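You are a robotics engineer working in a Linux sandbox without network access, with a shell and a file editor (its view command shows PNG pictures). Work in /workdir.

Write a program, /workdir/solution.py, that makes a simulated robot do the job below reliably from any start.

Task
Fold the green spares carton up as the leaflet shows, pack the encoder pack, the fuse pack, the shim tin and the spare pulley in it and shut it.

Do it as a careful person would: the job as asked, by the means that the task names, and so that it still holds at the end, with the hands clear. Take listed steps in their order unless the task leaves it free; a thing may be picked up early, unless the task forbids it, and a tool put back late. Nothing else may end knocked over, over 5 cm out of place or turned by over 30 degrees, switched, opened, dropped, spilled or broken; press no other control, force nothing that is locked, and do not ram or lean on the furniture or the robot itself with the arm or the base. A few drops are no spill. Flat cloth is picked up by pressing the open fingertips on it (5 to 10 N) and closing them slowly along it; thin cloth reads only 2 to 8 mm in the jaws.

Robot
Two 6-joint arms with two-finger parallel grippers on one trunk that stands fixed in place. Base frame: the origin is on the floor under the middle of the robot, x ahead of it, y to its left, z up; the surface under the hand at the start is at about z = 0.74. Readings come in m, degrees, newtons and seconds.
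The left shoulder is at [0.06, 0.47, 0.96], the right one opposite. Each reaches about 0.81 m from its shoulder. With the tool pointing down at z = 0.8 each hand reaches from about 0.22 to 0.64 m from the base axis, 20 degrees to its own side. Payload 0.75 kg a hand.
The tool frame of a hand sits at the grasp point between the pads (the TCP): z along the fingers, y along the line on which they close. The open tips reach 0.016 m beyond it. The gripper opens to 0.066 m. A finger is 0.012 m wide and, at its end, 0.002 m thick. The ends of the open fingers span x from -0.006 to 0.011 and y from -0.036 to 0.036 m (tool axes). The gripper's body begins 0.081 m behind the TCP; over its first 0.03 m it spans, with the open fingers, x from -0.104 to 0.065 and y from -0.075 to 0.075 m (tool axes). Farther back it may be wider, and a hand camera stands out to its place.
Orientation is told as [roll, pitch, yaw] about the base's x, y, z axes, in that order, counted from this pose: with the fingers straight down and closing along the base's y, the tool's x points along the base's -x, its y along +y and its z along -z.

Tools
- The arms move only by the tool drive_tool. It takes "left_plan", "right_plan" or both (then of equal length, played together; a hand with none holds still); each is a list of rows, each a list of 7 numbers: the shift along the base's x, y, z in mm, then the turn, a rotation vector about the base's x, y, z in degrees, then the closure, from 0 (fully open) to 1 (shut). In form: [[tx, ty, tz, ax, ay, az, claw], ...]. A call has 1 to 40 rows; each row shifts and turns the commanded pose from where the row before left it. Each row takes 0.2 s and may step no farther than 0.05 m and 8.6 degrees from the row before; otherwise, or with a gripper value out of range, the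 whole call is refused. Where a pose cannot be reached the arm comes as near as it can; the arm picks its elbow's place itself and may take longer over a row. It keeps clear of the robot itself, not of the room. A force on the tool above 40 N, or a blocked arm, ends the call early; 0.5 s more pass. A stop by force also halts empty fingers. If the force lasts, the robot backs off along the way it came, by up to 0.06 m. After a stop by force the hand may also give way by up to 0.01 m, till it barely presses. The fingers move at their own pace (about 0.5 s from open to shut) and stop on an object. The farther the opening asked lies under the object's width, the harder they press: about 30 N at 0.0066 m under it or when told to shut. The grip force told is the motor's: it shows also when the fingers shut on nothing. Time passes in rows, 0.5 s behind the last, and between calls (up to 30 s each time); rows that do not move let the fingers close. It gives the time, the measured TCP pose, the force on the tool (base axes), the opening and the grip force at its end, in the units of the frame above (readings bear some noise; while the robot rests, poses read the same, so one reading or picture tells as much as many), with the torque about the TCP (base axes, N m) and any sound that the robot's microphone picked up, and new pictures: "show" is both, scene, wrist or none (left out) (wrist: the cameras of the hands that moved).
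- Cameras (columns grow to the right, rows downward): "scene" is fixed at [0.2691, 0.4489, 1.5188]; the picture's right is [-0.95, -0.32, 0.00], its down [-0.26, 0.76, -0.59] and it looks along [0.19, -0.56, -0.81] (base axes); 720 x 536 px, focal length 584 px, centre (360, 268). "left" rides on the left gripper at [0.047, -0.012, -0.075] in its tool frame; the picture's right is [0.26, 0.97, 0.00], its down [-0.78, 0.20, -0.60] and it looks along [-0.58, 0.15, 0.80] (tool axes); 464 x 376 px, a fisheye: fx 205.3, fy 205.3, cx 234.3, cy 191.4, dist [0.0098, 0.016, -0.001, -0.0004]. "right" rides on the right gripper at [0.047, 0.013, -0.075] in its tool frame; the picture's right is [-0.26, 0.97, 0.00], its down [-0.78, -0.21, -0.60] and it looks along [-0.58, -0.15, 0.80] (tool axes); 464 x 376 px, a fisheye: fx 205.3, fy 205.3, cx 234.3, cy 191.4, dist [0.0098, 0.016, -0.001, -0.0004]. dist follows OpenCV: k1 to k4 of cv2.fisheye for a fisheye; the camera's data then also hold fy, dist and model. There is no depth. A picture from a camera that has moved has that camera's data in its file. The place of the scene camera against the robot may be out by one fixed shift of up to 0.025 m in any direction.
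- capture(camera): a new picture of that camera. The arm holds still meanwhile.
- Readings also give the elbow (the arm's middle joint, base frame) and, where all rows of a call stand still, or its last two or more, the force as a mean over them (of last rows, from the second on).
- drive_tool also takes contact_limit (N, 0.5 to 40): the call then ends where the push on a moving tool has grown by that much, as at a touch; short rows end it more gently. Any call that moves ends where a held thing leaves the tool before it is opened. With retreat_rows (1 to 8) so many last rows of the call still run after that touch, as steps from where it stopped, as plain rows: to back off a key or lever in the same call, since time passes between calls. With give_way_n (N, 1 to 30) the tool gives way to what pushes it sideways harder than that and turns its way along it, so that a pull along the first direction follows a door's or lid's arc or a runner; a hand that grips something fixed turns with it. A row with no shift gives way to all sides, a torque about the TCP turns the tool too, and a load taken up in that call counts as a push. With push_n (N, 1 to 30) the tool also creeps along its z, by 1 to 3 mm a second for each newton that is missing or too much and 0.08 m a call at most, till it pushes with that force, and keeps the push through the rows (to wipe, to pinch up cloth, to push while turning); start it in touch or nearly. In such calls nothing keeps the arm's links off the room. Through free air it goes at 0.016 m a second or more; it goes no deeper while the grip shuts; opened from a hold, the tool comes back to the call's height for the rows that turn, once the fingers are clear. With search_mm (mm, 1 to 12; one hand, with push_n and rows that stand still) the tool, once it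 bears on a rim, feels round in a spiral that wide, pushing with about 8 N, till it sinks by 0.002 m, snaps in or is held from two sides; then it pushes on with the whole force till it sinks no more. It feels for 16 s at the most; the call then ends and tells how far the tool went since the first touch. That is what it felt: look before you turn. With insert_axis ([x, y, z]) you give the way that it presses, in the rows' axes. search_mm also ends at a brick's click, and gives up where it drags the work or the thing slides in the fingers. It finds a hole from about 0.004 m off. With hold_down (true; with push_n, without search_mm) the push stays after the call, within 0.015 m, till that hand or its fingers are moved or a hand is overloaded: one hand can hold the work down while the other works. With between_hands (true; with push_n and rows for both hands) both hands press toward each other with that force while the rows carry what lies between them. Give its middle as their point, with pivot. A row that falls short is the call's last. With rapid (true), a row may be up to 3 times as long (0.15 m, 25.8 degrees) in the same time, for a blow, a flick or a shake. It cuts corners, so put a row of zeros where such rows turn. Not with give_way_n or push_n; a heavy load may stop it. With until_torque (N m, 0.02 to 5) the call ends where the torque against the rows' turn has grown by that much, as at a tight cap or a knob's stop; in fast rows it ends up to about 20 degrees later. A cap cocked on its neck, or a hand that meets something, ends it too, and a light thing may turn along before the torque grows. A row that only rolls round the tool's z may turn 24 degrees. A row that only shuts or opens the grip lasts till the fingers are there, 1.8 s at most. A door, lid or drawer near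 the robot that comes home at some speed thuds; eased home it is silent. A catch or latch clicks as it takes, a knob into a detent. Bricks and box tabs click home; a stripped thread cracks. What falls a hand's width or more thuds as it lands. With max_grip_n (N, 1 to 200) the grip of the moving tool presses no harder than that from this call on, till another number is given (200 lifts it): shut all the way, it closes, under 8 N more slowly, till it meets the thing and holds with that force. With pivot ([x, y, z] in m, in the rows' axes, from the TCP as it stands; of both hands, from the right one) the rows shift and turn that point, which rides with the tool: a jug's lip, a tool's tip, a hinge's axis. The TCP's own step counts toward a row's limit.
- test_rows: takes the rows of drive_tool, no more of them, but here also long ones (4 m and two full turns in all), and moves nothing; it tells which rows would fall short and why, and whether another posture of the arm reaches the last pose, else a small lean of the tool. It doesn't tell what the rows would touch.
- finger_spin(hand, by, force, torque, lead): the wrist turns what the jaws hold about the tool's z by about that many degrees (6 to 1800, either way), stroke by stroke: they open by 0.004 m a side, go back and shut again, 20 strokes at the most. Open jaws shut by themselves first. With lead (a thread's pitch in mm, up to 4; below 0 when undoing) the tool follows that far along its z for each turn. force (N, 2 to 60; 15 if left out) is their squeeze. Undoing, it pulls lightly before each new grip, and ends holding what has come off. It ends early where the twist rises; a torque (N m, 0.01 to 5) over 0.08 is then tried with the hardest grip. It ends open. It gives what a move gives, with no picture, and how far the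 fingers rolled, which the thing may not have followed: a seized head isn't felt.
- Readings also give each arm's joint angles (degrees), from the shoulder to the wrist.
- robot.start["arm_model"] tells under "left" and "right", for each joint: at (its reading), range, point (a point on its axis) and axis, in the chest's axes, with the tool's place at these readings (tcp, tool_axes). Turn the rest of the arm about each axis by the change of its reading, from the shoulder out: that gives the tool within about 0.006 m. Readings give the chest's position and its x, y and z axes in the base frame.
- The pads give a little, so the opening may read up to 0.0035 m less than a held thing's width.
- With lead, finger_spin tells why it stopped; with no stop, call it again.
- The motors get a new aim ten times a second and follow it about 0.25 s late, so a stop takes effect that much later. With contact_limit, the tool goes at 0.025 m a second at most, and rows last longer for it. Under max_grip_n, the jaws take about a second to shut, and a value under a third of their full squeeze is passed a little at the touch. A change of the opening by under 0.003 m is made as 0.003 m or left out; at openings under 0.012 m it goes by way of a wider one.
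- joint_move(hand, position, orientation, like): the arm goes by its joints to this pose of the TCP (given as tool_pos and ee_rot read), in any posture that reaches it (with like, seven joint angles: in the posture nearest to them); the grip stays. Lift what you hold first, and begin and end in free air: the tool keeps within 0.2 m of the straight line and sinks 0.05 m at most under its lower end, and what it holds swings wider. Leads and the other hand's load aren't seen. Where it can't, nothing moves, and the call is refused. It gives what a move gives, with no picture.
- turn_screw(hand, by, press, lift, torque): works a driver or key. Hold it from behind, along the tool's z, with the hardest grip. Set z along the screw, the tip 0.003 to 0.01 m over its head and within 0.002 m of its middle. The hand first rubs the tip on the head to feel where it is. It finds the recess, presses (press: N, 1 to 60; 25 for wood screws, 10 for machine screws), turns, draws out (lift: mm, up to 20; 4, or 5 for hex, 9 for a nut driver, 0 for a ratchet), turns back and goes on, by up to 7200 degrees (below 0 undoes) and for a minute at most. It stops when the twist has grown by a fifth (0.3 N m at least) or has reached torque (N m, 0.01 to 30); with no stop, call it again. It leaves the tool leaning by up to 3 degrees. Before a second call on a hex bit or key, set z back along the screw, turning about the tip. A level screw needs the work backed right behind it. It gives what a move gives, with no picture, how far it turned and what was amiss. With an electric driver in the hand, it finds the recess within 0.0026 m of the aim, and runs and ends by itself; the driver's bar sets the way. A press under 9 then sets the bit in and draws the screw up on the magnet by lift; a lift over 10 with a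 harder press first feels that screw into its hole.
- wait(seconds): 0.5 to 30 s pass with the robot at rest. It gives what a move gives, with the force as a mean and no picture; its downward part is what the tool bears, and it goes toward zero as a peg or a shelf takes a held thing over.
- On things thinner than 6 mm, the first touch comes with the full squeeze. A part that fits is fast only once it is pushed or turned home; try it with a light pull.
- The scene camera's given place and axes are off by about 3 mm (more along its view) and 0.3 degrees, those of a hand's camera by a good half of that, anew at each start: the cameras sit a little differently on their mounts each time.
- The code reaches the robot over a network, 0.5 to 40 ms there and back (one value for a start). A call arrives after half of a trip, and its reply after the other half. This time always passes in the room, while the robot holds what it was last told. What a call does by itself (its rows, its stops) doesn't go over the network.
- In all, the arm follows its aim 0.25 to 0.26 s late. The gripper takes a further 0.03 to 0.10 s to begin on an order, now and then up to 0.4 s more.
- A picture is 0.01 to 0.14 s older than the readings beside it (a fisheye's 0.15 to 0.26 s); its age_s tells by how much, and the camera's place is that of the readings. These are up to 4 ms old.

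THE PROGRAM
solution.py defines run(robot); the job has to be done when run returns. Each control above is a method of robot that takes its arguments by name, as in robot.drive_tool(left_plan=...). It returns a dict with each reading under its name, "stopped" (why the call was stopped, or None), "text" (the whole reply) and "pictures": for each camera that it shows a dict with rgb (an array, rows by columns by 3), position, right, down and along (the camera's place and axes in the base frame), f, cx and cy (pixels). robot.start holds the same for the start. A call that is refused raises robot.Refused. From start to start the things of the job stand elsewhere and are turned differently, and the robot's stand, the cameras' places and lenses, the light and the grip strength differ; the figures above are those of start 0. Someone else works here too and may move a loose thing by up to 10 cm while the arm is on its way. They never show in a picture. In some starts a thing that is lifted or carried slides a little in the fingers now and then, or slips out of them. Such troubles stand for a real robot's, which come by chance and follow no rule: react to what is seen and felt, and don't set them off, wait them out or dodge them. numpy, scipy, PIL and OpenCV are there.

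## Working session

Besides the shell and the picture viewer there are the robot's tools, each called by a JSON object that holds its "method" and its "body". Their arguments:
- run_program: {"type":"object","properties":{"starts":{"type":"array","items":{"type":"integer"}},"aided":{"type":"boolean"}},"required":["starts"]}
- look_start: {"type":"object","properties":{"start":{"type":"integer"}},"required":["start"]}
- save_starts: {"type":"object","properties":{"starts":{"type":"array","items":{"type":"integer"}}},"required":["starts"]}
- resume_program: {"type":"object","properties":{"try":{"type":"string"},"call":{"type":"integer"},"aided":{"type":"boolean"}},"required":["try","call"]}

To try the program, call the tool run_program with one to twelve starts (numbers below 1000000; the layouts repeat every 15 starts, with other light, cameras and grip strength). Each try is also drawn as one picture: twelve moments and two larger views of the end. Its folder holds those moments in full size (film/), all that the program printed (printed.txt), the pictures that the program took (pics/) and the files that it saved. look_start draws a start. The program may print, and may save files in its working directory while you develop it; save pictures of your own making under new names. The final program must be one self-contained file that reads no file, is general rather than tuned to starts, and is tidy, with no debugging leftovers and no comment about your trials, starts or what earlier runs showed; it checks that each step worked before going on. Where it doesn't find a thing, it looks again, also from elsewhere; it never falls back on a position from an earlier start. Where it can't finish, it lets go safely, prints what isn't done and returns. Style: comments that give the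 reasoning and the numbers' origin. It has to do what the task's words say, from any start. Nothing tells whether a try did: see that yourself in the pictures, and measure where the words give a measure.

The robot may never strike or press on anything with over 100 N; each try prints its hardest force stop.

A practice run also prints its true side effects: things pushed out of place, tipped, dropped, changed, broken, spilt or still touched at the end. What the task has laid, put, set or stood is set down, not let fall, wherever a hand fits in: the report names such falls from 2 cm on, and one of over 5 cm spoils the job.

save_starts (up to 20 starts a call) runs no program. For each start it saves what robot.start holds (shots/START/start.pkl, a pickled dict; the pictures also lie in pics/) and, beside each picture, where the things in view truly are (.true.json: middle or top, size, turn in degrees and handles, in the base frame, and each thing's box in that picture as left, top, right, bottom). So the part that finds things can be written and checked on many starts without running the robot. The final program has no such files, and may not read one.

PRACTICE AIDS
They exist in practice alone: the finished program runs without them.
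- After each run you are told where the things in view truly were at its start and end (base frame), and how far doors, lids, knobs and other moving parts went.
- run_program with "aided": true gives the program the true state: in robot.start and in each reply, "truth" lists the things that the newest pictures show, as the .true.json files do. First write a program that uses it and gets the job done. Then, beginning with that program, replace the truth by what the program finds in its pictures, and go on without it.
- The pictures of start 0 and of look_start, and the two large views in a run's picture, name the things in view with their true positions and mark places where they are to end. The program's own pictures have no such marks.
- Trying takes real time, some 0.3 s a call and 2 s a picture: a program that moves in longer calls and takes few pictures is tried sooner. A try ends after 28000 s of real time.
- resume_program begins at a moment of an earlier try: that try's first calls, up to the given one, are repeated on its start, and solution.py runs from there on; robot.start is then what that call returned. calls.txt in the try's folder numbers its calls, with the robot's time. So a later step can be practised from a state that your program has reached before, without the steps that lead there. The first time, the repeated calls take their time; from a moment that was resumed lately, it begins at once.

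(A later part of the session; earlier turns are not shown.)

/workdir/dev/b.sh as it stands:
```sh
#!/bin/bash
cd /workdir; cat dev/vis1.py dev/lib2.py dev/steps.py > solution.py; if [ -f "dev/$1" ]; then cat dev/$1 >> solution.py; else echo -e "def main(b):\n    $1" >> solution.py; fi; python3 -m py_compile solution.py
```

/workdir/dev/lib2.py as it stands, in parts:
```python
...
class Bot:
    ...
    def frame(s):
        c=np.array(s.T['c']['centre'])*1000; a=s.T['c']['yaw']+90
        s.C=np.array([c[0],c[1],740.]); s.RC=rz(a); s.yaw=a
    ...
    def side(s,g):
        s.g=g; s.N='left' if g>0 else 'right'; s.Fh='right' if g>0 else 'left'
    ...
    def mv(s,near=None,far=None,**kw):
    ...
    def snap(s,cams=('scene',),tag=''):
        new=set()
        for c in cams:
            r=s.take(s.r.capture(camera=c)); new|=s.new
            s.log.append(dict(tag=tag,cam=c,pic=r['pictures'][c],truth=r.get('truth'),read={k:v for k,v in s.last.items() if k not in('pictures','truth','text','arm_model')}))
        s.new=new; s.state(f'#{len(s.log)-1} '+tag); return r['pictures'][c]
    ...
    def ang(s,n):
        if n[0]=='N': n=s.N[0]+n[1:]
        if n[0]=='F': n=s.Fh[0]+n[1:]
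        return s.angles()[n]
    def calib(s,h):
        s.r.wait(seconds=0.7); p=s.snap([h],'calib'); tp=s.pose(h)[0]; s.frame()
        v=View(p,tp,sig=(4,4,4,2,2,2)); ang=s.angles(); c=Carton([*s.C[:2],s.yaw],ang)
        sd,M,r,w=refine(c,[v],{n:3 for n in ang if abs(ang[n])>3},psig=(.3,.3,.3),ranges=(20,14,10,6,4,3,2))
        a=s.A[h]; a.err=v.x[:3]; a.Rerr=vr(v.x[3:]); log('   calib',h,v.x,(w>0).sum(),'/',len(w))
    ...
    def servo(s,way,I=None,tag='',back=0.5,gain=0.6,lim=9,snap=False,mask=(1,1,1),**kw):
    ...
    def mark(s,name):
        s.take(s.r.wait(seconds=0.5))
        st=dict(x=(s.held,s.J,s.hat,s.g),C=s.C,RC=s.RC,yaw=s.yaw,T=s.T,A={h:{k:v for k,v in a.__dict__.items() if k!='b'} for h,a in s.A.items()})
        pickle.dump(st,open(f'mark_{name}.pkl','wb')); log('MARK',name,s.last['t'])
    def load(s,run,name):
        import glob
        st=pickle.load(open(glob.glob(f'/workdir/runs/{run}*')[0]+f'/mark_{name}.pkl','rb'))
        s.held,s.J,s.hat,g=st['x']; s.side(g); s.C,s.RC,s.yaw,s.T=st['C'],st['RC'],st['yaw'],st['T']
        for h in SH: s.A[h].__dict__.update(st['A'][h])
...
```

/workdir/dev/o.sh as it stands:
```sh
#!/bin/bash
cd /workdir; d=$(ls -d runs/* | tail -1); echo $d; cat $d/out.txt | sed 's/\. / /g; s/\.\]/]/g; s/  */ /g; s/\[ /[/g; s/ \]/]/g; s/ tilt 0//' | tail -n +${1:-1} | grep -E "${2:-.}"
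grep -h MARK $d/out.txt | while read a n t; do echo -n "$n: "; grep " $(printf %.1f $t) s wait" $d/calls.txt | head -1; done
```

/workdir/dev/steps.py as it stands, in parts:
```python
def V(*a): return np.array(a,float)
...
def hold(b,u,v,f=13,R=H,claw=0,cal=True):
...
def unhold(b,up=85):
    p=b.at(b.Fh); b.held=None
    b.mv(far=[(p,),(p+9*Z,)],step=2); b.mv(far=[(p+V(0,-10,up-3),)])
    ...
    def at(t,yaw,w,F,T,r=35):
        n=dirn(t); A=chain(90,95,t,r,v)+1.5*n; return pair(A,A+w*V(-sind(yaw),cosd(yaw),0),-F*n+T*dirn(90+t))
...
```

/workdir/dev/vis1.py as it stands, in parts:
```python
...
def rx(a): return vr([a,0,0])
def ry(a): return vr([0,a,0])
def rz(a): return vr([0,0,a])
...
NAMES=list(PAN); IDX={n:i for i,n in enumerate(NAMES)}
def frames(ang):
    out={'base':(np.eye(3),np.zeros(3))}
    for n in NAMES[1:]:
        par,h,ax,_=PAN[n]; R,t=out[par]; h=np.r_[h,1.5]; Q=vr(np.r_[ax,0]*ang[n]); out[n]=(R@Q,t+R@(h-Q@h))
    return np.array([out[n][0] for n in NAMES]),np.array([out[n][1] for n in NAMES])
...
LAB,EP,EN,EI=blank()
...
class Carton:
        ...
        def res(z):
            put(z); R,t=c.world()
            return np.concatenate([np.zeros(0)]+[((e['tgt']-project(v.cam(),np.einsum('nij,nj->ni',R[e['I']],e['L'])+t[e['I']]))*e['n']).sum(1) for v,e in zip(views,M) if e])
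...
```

{"method": "resume_program", "body": {"try": "036_start13", "call": 189, "aided": true}}

```text
start 13: the program ran to its end; ended at 314 s after 24 calls; force stops 0; side effects: none; picture: runs/037_start13/film.png
truly, at the start (base frame, m): green spares carton middle [0.401, -0.005, 0.741], turned -90.0 degrees; encoder pack middle [0.282, 0.165, 0.749], turned -58.0 degrees; green spares carton inside top [0.403, -0.005, 0.743], turned -90.0 degrees; fuse pack middle [0.343, -0.231, 0.749], turned -85.0 degrees; shim tin middle [0.512, -0.162, 0.749], turned 178.0 degrees; spare pulley middle [0.508, 0.212, 0.748], turned -80.0 degrees; green spares carton left front ear middle [0.315, 0.108, 0.741], turned to -0.0 degrees (shut 90.0, open 0.0); green spares carton left side middle [0.4, 0.109, 0.741], turned to 0.0 degrees (shut 90.0, open 0.0); green spares carton front wall middle [0.318, -0.005, 0.741], turned to -0.0 degrees (shut 90.0, open 0.0); green spares carton wall top middle [0.293, -0.005, 0.741], turned to -0.0 degrees (shut 90.0, open 0.0); green spares carton inner wall middle [0.269, -0.005, 0.741], turned to 0.0 degrees (shut 90.0, open 0.0); green spares carton left back ear middle [0.483, 0.109, 0.741], turned to 0.0 degrees (shut 90.0, open 0.0); green spares carton right front ear middle [0.316, -0.118, 0.741], turned to -0.0 degrees (shut 90.0, open 0.0); green spares carton right side middle [0.402, -0.118, 0.741], turned to 0.0 degrees (shut 90.0, open 0.0); yellow tray middle [0.405, 0.32, 0.752], turned -180.0 degrees; green spares carton back wall middle [0.484, -0.004, 0.741], turned to -0.0 degrees (shut 90.0, open 0.0)
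truly, at the end (base frame, m): green spares carton middle [0.416, -0.022, 0.742], turned -88.0 degrees; encoder pack middle [0.282, 0.165, 0.749], turned -58.0 degrees; green spares carton inside top [0.417, -0.022, 0.743], turned -88.0 degrees; fuse pack middle [0.343, -0.231, 0.749], turned -85.0 degrees; shim tin middle [0.512, -0.162, 0.749], turned 178.0 degrees; spare pulley middle [0.508, 0.212, 0.748], turned -80.0 degrees; green spares carton wall top middle [0.357, -0.024, 0.784], turned to 91.8 degrees (shut 90.0, open 0.0); green spares carton inner wall middle [0.361, -0.024, 0.763], turned to 87.3 degrees (shut 90.0, open 0.0); green spares carton front wall middle [0.354, -0.024, 0.763], turned to 89.3 degrees (shut 90.0, open 0.0); green spares carton left side middle [0.413, 0.07, 0.763], turned to 89.3 degrees (shut 90.0, open 0.0); green spares carton right side middle [0.419, -0.113, 0.763], turned to 91.2 degrees (shut 90.0, open 0.0); green spares carton left back ear middle [0.495, 0.073, 0.763], turned to -1.3 degrees (shut 90.0, open 0.0); green spares carton right back ear middle [0.501, -0.111, 0.763], turned to -1.0 degrees (shut 90.0, open 0.0); green spares carton back wall middle [0.499, -0.019, 0.742], turned to -0.1 degrees (shut 90.0, open 0.0); green spares carton right lid wing middle [0.583, -0.119, 0.742], turned to 0.5 degrees (shut 90.0, open 0.0); green spares carton lid middle [0.577, -0.017, 0.742], turned to 0.0 degrees (shut 90.0, open 0.0)
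truly, parts that move: green spares carton left front ear turns from 90 (shut) to 0 (open) degrees: -0 at the start, -0 to -0 on the way, -0 at the end; green spares carton left side turns from 90 (shut) to 0 (open) degrees: 0 at the start, 0 to 91.6 on the way, 89.3 at the end; green spares carton front wall turns from 90 (shut) to 0 (open) degrees: -0 at the start, -0 to 90.6 on the way, 89.3 at the end; green spares carton wall top turns from 90 (shut) to 0 (open) degrees: -0 at the start, -0 to 99.1 on the way, 91.8 at the end; green spares carton inner wall turns from 90 (shut) to 0 (open) degrees: 0 at the start, 0 to 110.2 on the way, 87.3 at the end; green spares carton left back ear turns from 90 (shut) to 0 (open) degrees: 0 at the start, -1.4 to 0 on the way, -1.3 at the end; green spares carton right front ear turns from 90 (shut) to 0 (open) degrees: -0 at the start, -0 to -0 on the way, -0 at the end; green spares carton right side turns from 90 (shut) to 0 (open) degrees: 0 at the start, 0 to 92 on the way, 91.2 at the end
```

```bash
cd /workdir; dev/o.sh | cut -c1-210
```

```text
runs/037_start13
!! near shut {'hands': 3}
[295.9] shut L p[-48.7 57.9 3.9] e[1.3 -0.1 -1.1] F[4 -5 -4] w9/33
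 >> #0 shut c [10.9 -3.4 1] -4 ls=88 fw=90 wt=70 iw=110 lbe=-1 rs=92 rbe=-1 rlw=0
!! near {'hands': 7}
 >> #1 loose c [12.9 -2.5 2] 0 ls=88 fw=90 wt=71 iw=109 lbe=-1 rs=92 rbe=-1 rlw=0
 >> #2 calib c [1 -0 3] 0 ls=88 fw=90 wt=71 iw=109 lbe=-1 rs=92 rlw=0 llw=1
 calib right [-1.5 -1 -4.8 -1.6 2.4 -0.8] 27 / 38
[303.4] above R p[-51.3 -52.3 59] e[4.7 7.7 4] F[1 0 3] w0/26
[304.4] press R p[-52.8 -56 47.2] e[3.2 4 1.2] F[2 -0 7] w0/25
 >> #3 press c [0 0 3] 0 tilt 1 ls=88 fw=90 wt=71 iw=109 lbe=-1 rs=92 rlw=0 llw=1
[305.5] press R p[-52.7 -55.9 47] e[3.3 4.1 1] F[2 1 17] w0/26
 >> #4 press c [0 0 3] 0 tilt 1 ls=88 fw=90 wt=71 iw=109 lbe=-1 rs=92 rlw=0 llw=1
[306.7] press R p[-52.7 -55.9 46.9] e[3.3 4.1 0.9] F[-0 0 24] w0/26
 >> #5 press c [0 0 3] 0 tilt 1 ls=88 fw=90 wt=71 iw=109 lbe=-1 rs=92 rlw=0 llw=1
[307.8] press R p[-52.8 -55.9 46.7] e[3.2 4.1 0.7] F[7 5 33] w0/26
 >> #6 press c [0 0 3] 0 tilt 1 ls=88 fw=90 wt=71 iw=109 lbe=-1 rs=92 rlw=0 llw=1
[309.2] open L p[-63.2 56.4 6.1] e[0.6 -4.1 1.1] F[4 -5 -2] w20/0 heard: click, click
 >> #7 open c [-1 -1 4] 0 tilt 2 ls=89 fw=89 wt=91 iw=88 lbe=-1 rs=91 bw=-1 rlw=0 llw=1
[311.6] off R p[-50 -73.8 103] e[6 6.2 3] F[7 7 -4] w0/26
[312.9] open L p[-61.3 53.1 81.9] e[2 -3.3 -4.4] F[-0 -1 -5] w20/0
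 >> #9 open c [-1.1 -2 2] 0 ls=89 fw=89 wt=92 iw=87 lbe=-1 rs=91 rbe=-1 rlw=0 llw=1
MARK locked 314.0
locked: 213 314.0 s wait
```

```bash
cd /workdir
cat >> dev/steps.py <<'E'
def pframe(n,**a):
    R,t=frames({**{k:0. for k in NAMES[1:]},**a}); return R[IDX[n]],t[IDX[n]]
_d=np.arange(0,70,1.5)
def finger(g): return np.array([(x,g*y,d) for d in _d for x in (-7-.275*d,0,5+.275*d) for y in (.07*d,2+min(.424*d,30))])
def contact(n,u,v,R,gs,over=(),**a):
    """fingertip place whose finger(s) just touch the outer face of panel n, tip over (u,v)"""
    Q,t=pframe(n,**a); P=np.vstack([finger(g) for g in gs])@R.T@Q+[u,v,0]
    k=np.round((P[:,:2]+[180,150])*2).clip(0,[899,599]).astype(int); m=np.isin(LAB[k[:,1],k[:,0]],[IDX[x] for x in (n,)+tuple(over)])
    return Q@V(u,v,-P[m,2].max())+t,Q[:,2]
def back_ear(b,phi=125):
    N=b.N; b.tip(near=(1,0,16)); R=rx(-15)
    def way(f,F=0,off=0,up=0):
        p,n=contact('lbe',58.2+34,91.5+27,R,(1,-1),ls=90,lbe=f); return (p-off*n+up*Z,R,1,F*n)
    b.mv(near=[way(0,off=10,up=60)],free=True); b.calib(N); b.mv(near=[way(0,off=10),way(0,1)],step=12,tag='down')
    b.mv(near=[way(f,1.5) for f in np.arange(10,phi-5,15)],step=10,tag='sweep')
    b.servo([way(phi,1.5)]*2,tag='ear'); b.snap([N],'ear'); b.r.wait(seconds=9)
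    b.mv(near=[way(f) for f in np.arange(phi-15,65,-15)]+[way(65,off=5),way(65,off=5,up=60)],step=12,tag='back'); b.snap([N],'back')
def park(b,near=True,far=True):
    b.mv(near=near and [((0,150,130),T,0)],far=far and [((0,-150,130),rx(45),0)],step=40,turn=8)
def carry(b,x=295):
    N,Fh=b.N,b.Fh; b.tip(near=LOW,far=(1,0,16)); R=rx(15)@rz(-90); du=x-b.C[0]
    b.mv(far=[((-58,-10,90),R,.45)],free=True); b.calib(Fh); b.mv(far=[((-58,-10,20),),(None,None,1),3],tag='pinch')
    b.mv(far=[((-58,-10,45),ry(-5)@R),((-58+du,-10,45),)],step=10,tag='carry'); b.snap([Fh],'carry')
    tip=V(232+du,58,4); b.mv(near=[(tip+V(0,50,80),rx(-48),0),(tip+V(0,45,10),)],free=True); b.mv(near=[(tip+V(0,40,0),),(tip,)],step=10,tag='under'); b.snap([N],'under')
    b.mv(far=[((-58+du,-10,20),R),(None,None,.45),3,((-58+du,-20,90),)],step=10,tag='down'); b.snap([N],'down'); b.frame()
def lid_up(b,top,u=232,v=58):
    N=b.N; R=rx(-48); b.tip(near=(1,33,16)); n='tf' if u>218 else 'l'
    def way(a,F): p,d=contact(n,u,v,R,(1,),bw=a); return (p,R,0,F*d/(u-61.5)*1000)
    b.mv(near=[way(a,.3) for a in np.arange(10,top-3,8)],step=12,tag='up'); b.servo([way(top,.3)]*2,tag='up'); b.snap([N],'up'); b.r.wait(seconds=9)
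    b.mv(near=[way(a,0) for a in np.arange(top-8,.45*top,-8)],step=12,tag='down'); b.snap([N],'down'); return way
def pin(b,u=165,v=-35,f=13,R=H):
    a=b.ang('bw'); b.tip(far=MID); Q,t=pframe('l',bw=a); P=Q@V(u,v,3)+t; Ra=ry(-a)@R
    b.mv(far=[(P+V(0,-10,75),Ra,0)],free=True); b.mv(far=[(P+V(0,0,25),)],free=True); b.calib(b.Fh)
    b.mv(far=[(pframe('l',bw=x)[0]@V(u,v,3)+pframe('l',bw=x)[1],ry(-x)@R,0,(0,0,-1)) for x in np.linspace(a,2,4)],step=8)
    b.mv(far=[((u,v,3),R,None,(0,0,-7)),1],step=5); z=b.at(b.Fh)[2]
    b.mv(far=[((u,v,z),None,None,(0,0,-f))],step=5,tag='pin'); b.held=(V(u,v,z),V(0,0,-f)); b.hat=b.at(b.Fh); b.J=np.zeros(3)
def unpin(b):
    p=b.at(b.Fh); b.held=None; b.mv(far=[(p,),(p+V(-1,0,15),),(p+V(-6,0,45),)],step=5); b.mv(far=[(p+V(-10,-10,120),)])
def fold_flap(b,n,u,v,R,M,r,top=130):
    N=b.N; b.tip(near=(1,33,16))
    def way(a,m): p,d=contact(n,u,v,R,(1,),**{n:a}); p[2]=max(p[2],2); return (p,R,0,m*d/r*1000)
    b.mv(near=[way(a,M) for a in np.arange(25,top-15,14)],step=10,tag='up')
    b.servo([way(a,M) for a in (top-12,top-3,top)],tag='fold'); b.snap([N],'fold'); b.r.wait(seconds=10)
    b.mv(near=[way(a,0) for a in np.arange(top-12,60,-14)],step=10,tag='back'); p=b.at(N); b.mv(near=[(p+V(0,25,20),),(p+V(0,60,70),)]); b.snap([N],'back')
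def wing(b):
    N=b.N; b.tip(near=(1,33,16)); b.mv(near=[((172,150,80),T,0),((172,140,15),)],free=True); b.calib(N); b.mv(near=[((172,135,3),),((172,110,3),)],step=10,tag='under')
    pin(b); fold_flap(b,'llw',172,87.3+27,T,.15,27); unpin(b)
def part5(b):
    b.side(1); b.frame(); b.mv(far=[((0,-100,110),)]); hold(b,0,-35); back_ear(b); unhold(b); park(b)
    b.side(-1); hold(b,0,-35); back_ear(b); unhold(b); park(b); b.mark('backears'); part6(b)
def part6(b):
    b.side(1); carry(b); hold(b,0,-35); lid_up(b,28); unhold(b); b.mark('floats'); part7(b)
def part7(b):
    b.tip(near=(1,33,16)); b.mv(near=[((243,58,20),),((243,58,2),)],step=12,tag='under'); pin(b); fold_flap(b,'tf',244,58,rx(-48),.25,26); unpin(b); b.mark('tuck')
    wing(b); park(b); b.side(-1); wing(b); park(b); b.snap(['scene']); b.mark('wings')
E
dev/b.sh "b.load('037','locked'); part5(b)"
```

```text
(no output)
```

{"method": "resume_program", "body": {"try": "037_start13", "call": 213, "aided": true}}

```text
start 13: the program ran to its end; ended at 556 s after 140 calls; force stops 0; side effects: none; picture: runs/038_start13/film.png
truly, at the start (base frame, m): green spares carton middle [0.401, -0.005, 0.741], turned -90.0 degrees; encoder pack middle [0.282, 0.165, 0.749], turned -58.0 degrees; green spares carton inside top [0.403, -0.005, 0.743], turned -90.0 degrees; fuse pack middle [0.343, -0.231, 0.749], turned -85.0 degrees; shim tin middle [0.512, -0.162, 0.749], turned 178.0 degrees; spare pulley middle [0.508, 0.212, 0.748], turned -80.0 degrees; green spares carton left front ear middle [0.315, 0.108, 0.741], turned to -0.0 degrees (shut 90.0, open 0.0); green spares carton left side middle [0.4, 0.109, 0.741], turned to 0.0 degrees (shut 90.0, open 0.0); green spares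 carton front wall middle [0.318, -0.005, 0.741], turned to -0.0 degrees (shut 90.0, open 0.0); green spares carton wall top middle [0.293, -0.005, 0.741], turned to -0.0 degrees (shut 90.0, open 0.0); green spares carton inner wall middle [0.269, -0.005, 0.741], turned to 0.0 degrees (shut 90.0, open 0.0); green spares carton left back ear middle [0.483, 0.109, 0.741], turned to 0.0 degrees (shut 90.0, open 0.0); green spares carton right front ear middle [0.316, -0.118, 0.741], turned to -0.0 degrees (shut 90.0, open 0.0); green spares carton right side middle [0.402, -0.118, 0.741], turned to 0.0 degrees (shut 90.0, open 0.0); yellow tray middle [0.405, 0.32, 0.752], turned -180.0 degrees; green spares carton back wall middle [0.484, -0.004, 0.741], turned to -0.0 degrees (shut 90.0, open 0.0)
truly, at the end (base frame, m): green spares carton middle [0.325, -0.056, 0.742], turned -91.0 degrees; encoder pack middle [0.282, 0.165, 0.749], turned -58.0 degrees; green spares carton inside top [0.327, -0.056, 0.743], turned -91.0 degrees; fuse pack middle [0.343, -0.231, 0.749], turned -85.0 degrees; shim tin middle [0.527, -0.209, 0.749], turned 176.0 degrees; spare pulley middle [0.508, 0.212, 0.748], turned -80.0 degrees; green spares carton left side middle [0.326, 0.036, 0.764], turned to 89.1 degrees (shut 90.0, open 0.0); green spares carton right side middle [0.324, -0.148, 0.764], turned to 89.1 degrees (shut 90.0, open 0.0); green spares carton right front ear middle [0.266, -0.12, 0.763], turned to 89.5 degrees (shut 90.0, open 0.0); green spares carton left back ear middle [0.396, 0.013, 0.764], turned to 62.2 degrees (shut 90.0, open 0.0); green spares carton right back ear middle [0.397, -0.129, 0.764], turned to 55.3 degrees (shut 90.0, open 0.0); green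 spares carton left front ear middle [0.268, 0.009, 0.763], turned to 89.5 degrees (shut 90.0, open 0.0); green spares carton wall top middle [0.267, -0.056, 0.785], turned to 90.5 degrees (shut 90.0, open 0.0); green spares carton inner wall middle [0.271, -0.056, 0.763], turned to 88.5 degrees (shut 90.0, open 0.0); green spares carton front wall middle [0.263, -0.056, 0.763], turned to 89.3 degrees (shut 90.0, open 0.0); green spares carton left lid wing middle [0.49, 0.045, 0.745], turned to 1.3 degrees (shut 90.0, open 0.0)
truly, parts that move: green spares carton left front ear turns from 90 (shut) to 0 (open) degrees: -0 at the start, -0 to 89.6 on the way, 89.5 at the end; green spares carton left side turns from 90 (shut) to 0 (open) degrees: 0 at the start, 0 to 89.7 on the way, 89.1 at the end; green spares carton front wall turns from 90 (shut) to 0 (open) degrees: -0 at the start, -0 to 90 on the way, 89.3 at the end; green spares carton wall top turns from 90 (shut) to 0 (open) degrees: -0 at the start, -0 to 94.9 on the way, 90.5 at the end; green spares carton inner wall turns from 90 (shut) to 0 (open) degrees: 0 at the start, 0 to 110.2 on the way, 88.5 at the end; green spares carton left back ear turns from 90 (shut) to 0 (open) degrees: 0 at the start, -1.3 to 120.8 on the way, 62.2 at the end; green spares carton right front ear turns from 90 (shut) to 0 (open) degrees: -0 at the start, -0 to 89.5 on the way, 89.5 at the end; green spares carton right side turns from 90 (shut) to 0 (open) degrees: 0 at the start, 0 to 92 on the way, 89.1 at the end
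```

```bash
cd /workdir; dev/o.sh | sed -E 's/ (ls|rs|fw|wt|iw|lfe|rfe)=[0-9]+//g; s/(w[0-9]+\/[0-9]+) [RL] p.*/\1/' | cut -c1-170
```

```text
runs/038_start13
 >> #0 calib c [0 0 2] 0 lbe=-1 rbe=-1
 calib right [6.7 1.6 -2 -1.6 1.7 0.5] 55 / 68
[324.3] hold R p[5.4 -34.6 6] e[5.4 0.4 0.2] F[8 6 4] w66/0
 >> #1 calib c [-6.1 -1.8 1] -1 lbe=-1 rbe=-1 llw=1
 calib left [0.4 0.3 -1.6 1.6 -0.2 0] 136 / 138
[331.4] down L p[92.1 92.8 27.7] e[-0.1 -4.2 -0.8] F[-13 10 2] w0/24
[333.6] sweep L p[63.4 54.7 21.6] e[3.1 1.7 -6.9] F[15 -12 -4] w0/25
[334.3] ear0 I[0 0 0] L p[56.1 51.9 23] e[1.6 -0.7 -5.5] F[15 -12 -3] w0/24
[335.3] ear1 I[-4 4 5] L p[54.5 52.8 23.6] e[-0 0.2 -4.9] F[12 -11 -5] w0/24
 >> #2 ear c [-5.1 -2.9 1] 0 lbe=121 rbe=-1 llw=1
[347.6] back L p[90.2 66.9 79.3] e[1.9 -1.2 -9.2] F[0 -1 -4] w0/24
 >> #3 back c [-5.1 -2.9 1] 0 lbe=70 rbe=-1 llw=1
 >> #4 calib c [-2 -2 2] 0 lbe=70 rbe=-1
 calib left [4.2 1.4 -7.6 0.9 1.1 -0.3] 45 / 49
[364.2] hold L p[-0.1 36.6 0.7] e[-0.1 1.6 -0.2] F[-2 4 21] w66/0
 >> #5 calib c [-7 1.1 1] 2 lbe=63 rbe=-1
 calib right [-0.9 -3.3 -1.9 -1.7 2.3 -0.8] 145 / 147
[369.0] down R p[94 -92.3 31] e[1.8 4.7 2.5] F[-10 -6 2] w0/24
[371.2] sweep R p[66.2 -56.8 26.1] e[5.8 -3.8 -2.4] F[12 7 -4] w0/24
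[372.0] ear0 I[0 0 0] L p[5.2 38.7 1.1] e[5.2 3.7 0.1] F[9 -9 9] w66/0
[372.9] ear1 I[-4 3 3] L p[4.8 39.2 1] e[4.8 4.2 0] F[5 -9 10] w65/0
 >> #6 ear c [-3.8 3.2 1] 0 lbe=63 rbe=117
[385.3] back R p[92.4 -67.5 84.9] e[4 0.6 -3.6] F[2 0 -5] w0/23
 >> #7 back c [-3.8 3.2 1] 0 lbe=63 rbe=69
MARK backears 392.9
 >> #8 calib c [-6.7 6.4 2] 0 lbe=62 rbe=69 llw=1
 calib right [2 -4.4 -2.7 -2.3 1.6 -1.2] 68 / 70
[400.6] pinch R p[-52.6 -9.7 23.3] e[5.4 0.3 3.3] F[1 1 6] w8/33
[404.0] carry R p[-157.8 -9.6 47.6] e[6.2 0.4 2.6] F[4 8 -4] w8/33
 >> #9 carry c [-95.2 -1 31] 0 tilt 5 lbe=62 bw=-0 rbe=68 llw=1
[408.2] under L p[125.8 57.7 3.7] e[-0.2 -0.3 -0.3] F[-8 9 4] w66/0
 >> #10 under c [-95.2 -2 32] -1 tilt 6 rbe=68 llw=1
!! near down {'right platform': 5}
[412.0] down R p[-157.7 -18.1 94.1] e[6.3 1.9 4.1] F[0 1 -5] w37/0
 >> #11 down c [-94.3 -3.1 19] -1 tilt 11 bw=2 l=2 llw=2
 >> #12 calib c [1 -0 19] 0 tilt 11 bw=2 rbe=69 l=2 llw=2
 calib right [-2.5 3.7 -4.2 1.1 2.8 0.9] 36 / 75
[418.5] hold R p[4.2 -38.4 8.8] e[4.2 -3.4 -0.2] F[4 7 0] w66/0
[419.9] up L p[228 55.3 24.1] e[-3 -2.7 -7.4] F[13 -9 -8] w66/0
[420.8] up0 I[0 0 0] L p[221.5 55 55.4] e[-1.3 -3 -5.8] F[13 -8 -6] w66/0
[421.7] up1 I[-4 4 4] L p[219.9 56.4 58.1] e[-2.9 -1.6 -3.1] F[11 -6 -6] w66/1
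 >> #13 up c [-0 -1 12] -1 tilt 7 bw=7 rbe=62 l=21 llw=2
[432.4] down L p[230.3 57.9 37.3] e[0.7 -0.1 -0.9] F[-10 7 3] w66/0
 >> #14 down c [2.9 -3.1 13] -1 tilt 7 bw=4 rbe=51 l=12 llw=1
MARK floats 437.6
[438.9] under L p[242.1 57.2 1] e[-0.9 -0.8 -1] F[-11 8 4] w66/0
 >> #15 calib c [6.7 -9.2 2] -4 lbe=62 bw=2 rbe=55 rlw=1 l=9 llw=1
 calib right [-1.6 -2.3 -2.7 -1.3 2.1 -0.8] 126 / 136
[447.5] pin R p[162.9 -40.2 5.6] e[-2.1 -5.2 -7.3] F[6 6 3] w66/0
[449.0] up L p[237.1 42.1 17.4] e[17.6 -15.9 -12.1] F[-16 9 4] w66/0 left hand out of reach, approached as far as the arm can: row 4 (row 4: joint 2 at its end
[449.7] fold0 I[0 0 0] L p[230.4 46.1 2.2] e[16.4 -11.9 -26.6] F[18 -10 -4] w66/0
[450.9] fold1 I[-9 9 9] L p[223.6 49.7 2.3] e[14.8 -8.3 -24.8] F[17 -11 -6] w66/0
[451.8] fold2 I[-9 9 9] L p[223 50.4 2.4] e[15.7 -7.6 -24.1] F[18 -10 -5] w66/0
 >> #16 fold c [8.7 -19.7 6] -1 tilt 2 lbe=62 bw=-2 rbe=55 rlw=12 l=4 llw=1
[464.2] back L p[268.1 66.5 20.4] e[22 8.5 4.4] F[4 -3 2] w66/0 left hand out of reach, approached as far as the arm can: row 5 (row 5: joint 2 at its end
 >> #17 back c [8.7 -19.7 6] 0 tilt 2 lbe=62 bw=-2 rbe=55 rlw=12 l=4 llw=1
MARK tuck 472.7
 >> #18 calib c [8.7 -18.7 2] -1 lbe=62 bw=-2 rbe=55 rlw=12 l=4 llw=1
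 calib left [-3.7 -2.1 -4.5 1.4 -0.1 -1.1] 152 / 163
[478.2] under L p[187 117.6 7.6] e[15 7.6 4.6] F[-8 4 4] w66/0
 >> #19 calib c [0.1 -2 2] -1 lbe=62 bw=-2 rbe=55 rlw=12 l=5 llw=1
 calib right [-2.3 0.2 -3.2 -0.9 2.3 -0.3] 132 / 141
[486.0] pin R p[165.2 -36.4 4.7] e[0.2 -1.4 0.1] F[0 1 9] w66/0
[488.2] up L p[170.5 69.8 30.7] e[-1.5 -10.1 3.1] F[-11 6 3] w66/0
[489.0] fold0 I[0 0 0] L p[172 68.3 27.4] e[0 -7.6 1.3] F[-12 7 3] w66/0
[489.9] fold1 I[-4 5 3] L p[172.1 69.2 24.3] e[0.1 -3.1 0.3] F[-6 4 4] w66/0
[490.6] fold2 I[-6 7 4] L p[171.5 70.8 21.8] e[-0.5 -0.3 -1.4] F[-7 6 2] w66/0
 >> #20 fold c [0 0 8] 0 tilt 3 lbe=62 bw=-2 rbe=55 rlw=12 l=4 llw=1
[503.0] back L p[188.2 110.2 21.9] e[16.2 8.9 -2.7] F[13 -7 -7] w66/0
 >> #21 back c [1.1 -0.9 8] 0 tilt 3 lbe=62 bw=-2 rbe=55 rlw=12 l=4 llw=1
 >> #22 calib c [0.1 -1 2] -1 lbe=62 bw=-2 rbe=55 rlw=12 l=4
 calib right [-4.3 4.5 1.2 1.3 2.1 0.3] 155 / 156
[518.0] under R p[174.5 -108.8 4.6] e[2.5 1.2 1.6] F[-6 -3 4] w66/0
 >> #23 calib c [-0.1 1 2] 1 lbe=62 bw=-2 rbe=55 rlw=12 l=5 llw=1
 calib left [-1.2 -0.3 -6.1 1.8 -0.9 -0] 124 / 128
[528.5] pin L p[179.1 47.5 2.8] e[14.1 12.5 -0.4] F[8 -7 13] w66/0
[530.8] up R p[172.9 -78.8 27.1] e[0.9 1.2 -0.4] F[-5 -7 5] w66/0
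[531.5] fold0 I[0 0 0] L p[179.4 47.8 2.9] e[14.4 12.8 -0.3] F[8 -3 14] w66/0
[532.2] fold1 I[-1 2 2] L p[179.5 47.8 2.8] e[14.5 12.8 -0.4] F[-10 8 14] w66/0
[533.0] fold2 I[-2 3 2] L p[179.7 47.7 2.8] e[14.7 12.7 -0.4] F[1 -1 15] w66/0
 >> #24 fold c [-1.1 0.9 9] 1 tilt 3 lbe=62 bw=-1 rbe=55 rlw=128 l=5 llw=1
[545.1] back R p[171.7 -101.9 21.5] e[-0.3 -0.6 -3.1] F[7 4 -6] w66/0
 >> #25 back c [-1.1 0.9 9] 1 tilt 3 lbe=62 bw=-1 rbe=55 rlw=77 l=5 llw=1
 >> #26 c [8.9 1.6 2] 3 lbe=62 rbe=55 llw=1
MARK wings 555.8
backears: 257 392.9 s wait
floats: 285 437.6 s wait
tuck: 305 472.7 s wait
wings: 353 555.8 s wait
```

```bash
cd /workdir
cat > dev/t6.py <<'E'
import pickle,glob,numpy as np
np.set_printoptions(precision=2,suppress=True,linewidth=200)
D=[]
for f in sorted(glob.glob('runs/0[2-3]*/D.pkl')):
    if '038' in f: D+=[d for d in pickle.load(open(f,'rb'))][:75]
    else: D+=pickle.load(open(f,'rb'))
for h in ('left','right'):
    d=[x for x in D if x['h']==h and x['free'] and not x['stop']]
    e=np.array([x['q']-x['qc'] for x in d]); dr=np.array([x['d'] for x in d]); q=np.array([x['q'] for x in d])
    ok=(abs(e).max(1)<3); e,dr,q=e[ok],dr[ok],q[ok]; print(h,len(e))
    for j in range(6):
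        m=abs(dr[:,j])>.99
        r=(300*np.sin(np.radians(q[:,1]+11.3))+150*np.sin(np.radians(q[:,1]+q[:,2])))/400
        A=np.c_[np.ones(len(e)),dr[:,j]][m]; c=np.linalg.lstsq(A,e[m,j],rcond=None)[0]; res=e[m,j]-A@c
        A2=np.c_[A,r[m]-r.mean()]; c2=np.linalg.lstsq(A2,e[m,j],rcond=None)[0]
        print(j,m.sum(),c,'sd',res.std().round(2),'mad',np.median(abs(res)).round(2),'| +reach',c2,(e[m,j]-A2@c2).std().round(2), 'pos',np.percentile(e[m&(dr[:,j]>0),j],[10,50,90]),'neg',np.percentile(e[m&(dr[:,j]<0),j],[10,50,90]))
E
python3 dev/t6.py
```

```text
left 58
0 56 [ 0.28 -0.17] sd 0.44 mad 0.17 | +reach [ 0.28 -0.17  0.37] 0.44 pos [-0.18  0.14  0.46] neg [0.22 0.5  0.61]
1 58 [ 0.26 -0.79] sd 0.56 mad 0.47 | +reach [ 0.38 -0.98  3.92] 0.28 pos [-1.09 -0.68  0.18] neg [0.41 0.67 2.26]
2 58 [ 0.07 -0.66] sd 0.81 mad 0.63 | +reach [ 0.06 -0.68 -4.82] 0.51 pos [-1.85 -0.38  0.51] neg [-0.47  0.86  1.56]
3 50 [-0.49  0.1 ] sd 1.43 mad 1.21 | +reach [-0.57  0.01 -6.37] 1.16 pos [-2.5   0.16  0.99] neg [-2.62 -0.39  1.17]
4 58 [ 0.39 -0.35] sd 0.96 mad 0.75 | +reach [ 0.39 -0.34  5.12] 0.68 pos [-0.91 -0.13  1.45] neg [-0.18  0.19  2.29]
5 49 [0.64 0.28] sd 1.17 mad 0.68 | +reach [0.72 0.12 3.56] 1.08 pos [-0.4   0.4   2.76] neg [-0.44  0.06  1.97]
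right 90
0 87 [ 0.15 -0.06] sd 0.27 mad 0.21 | +reach [ 0.16 -0.09  1.74] 0.23 pos [-0.23  0.03  0.43] neg [-0.05  0.1   0.68]
1 88 [-0.18 -0.9 ] sd 0.34 mad 0.18 | +reach [-0.2  -0.89 -1.16] 0.32 pos [-1.45 -1.14 -0.68] neg [0.48 0.62 0.99]
2 81 [ 1.26 -0.28] sd 0.63 mad 0.26 | +reach [ 1.26 -0.24  2.12] 0.6 pos [0.66 0.97 1.41] neg [0.95 1.63 2.16]
3 87 [-0.42  0.04] sd 1.42 mad 1.28 | +reach [ -0.42  -0.05 -11.14] 1.08 pos [-2.6   0.07  1.19] neg [-2.31  0.32  0.78]
4 89 [-0.4  -0.16] sd 0.48 mad 0.33 | +reach [-0.41 -0.19 -2.48] 0.44 pos [-1.25 -0.55 -0.03] neg [-0.79 -0.16  0.25]
5 90 [0.65 0.26] sd 1.32 mad 1.12 | +reach [0.64 0.23 9.28] 1.05 pos [-0.35  0.51  2.64] neg [-1.18  0.16  2.72]
```

```bash
cd /workdir; ls; ls dev; wc -l dev/*.py
```

```text
__pycache__
dev
pics
runs
shots
solution.py
start0
b.sh
e1.py
e10.py
e2.py
e3.py
e4.py
e5.py
e6.py
e7.py
e8.py
e9.py
geo.py
lay.py
lib0.py
lib1.py
lib2.py
mont.py
o.sh
steps.py
t1.py
t2.py
t3.py
t4.py
t5.py
t6.py
vis0.py
vis1.py
   14 dev/e1.py
   13 dev/e10.py
   14 dev/e2.py
   26 dev/e3.py
   14 dev/e4.py
   38 dev/e5.py
   19 dev/e6.py
   21 dev/e7.py
   41 dev/e8.py
   49 dev/e9.py
   30 dev/geo.py
   14 dev/lay.py
   90 dev/lib0.py
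  152 dev/lib1.py
  197 dev/lib2.py
   22 dev/mont.py
  188 dev/steps.py
   20 dev/t1.py
   19 dev/t2.py
   34 dev/t3.py
   17 dev/t4.py
   19 dev/t5.py
   16 dev/t6.py
   74 dev/vis0.py
  154 dev/vis1.py
 1295 total
```

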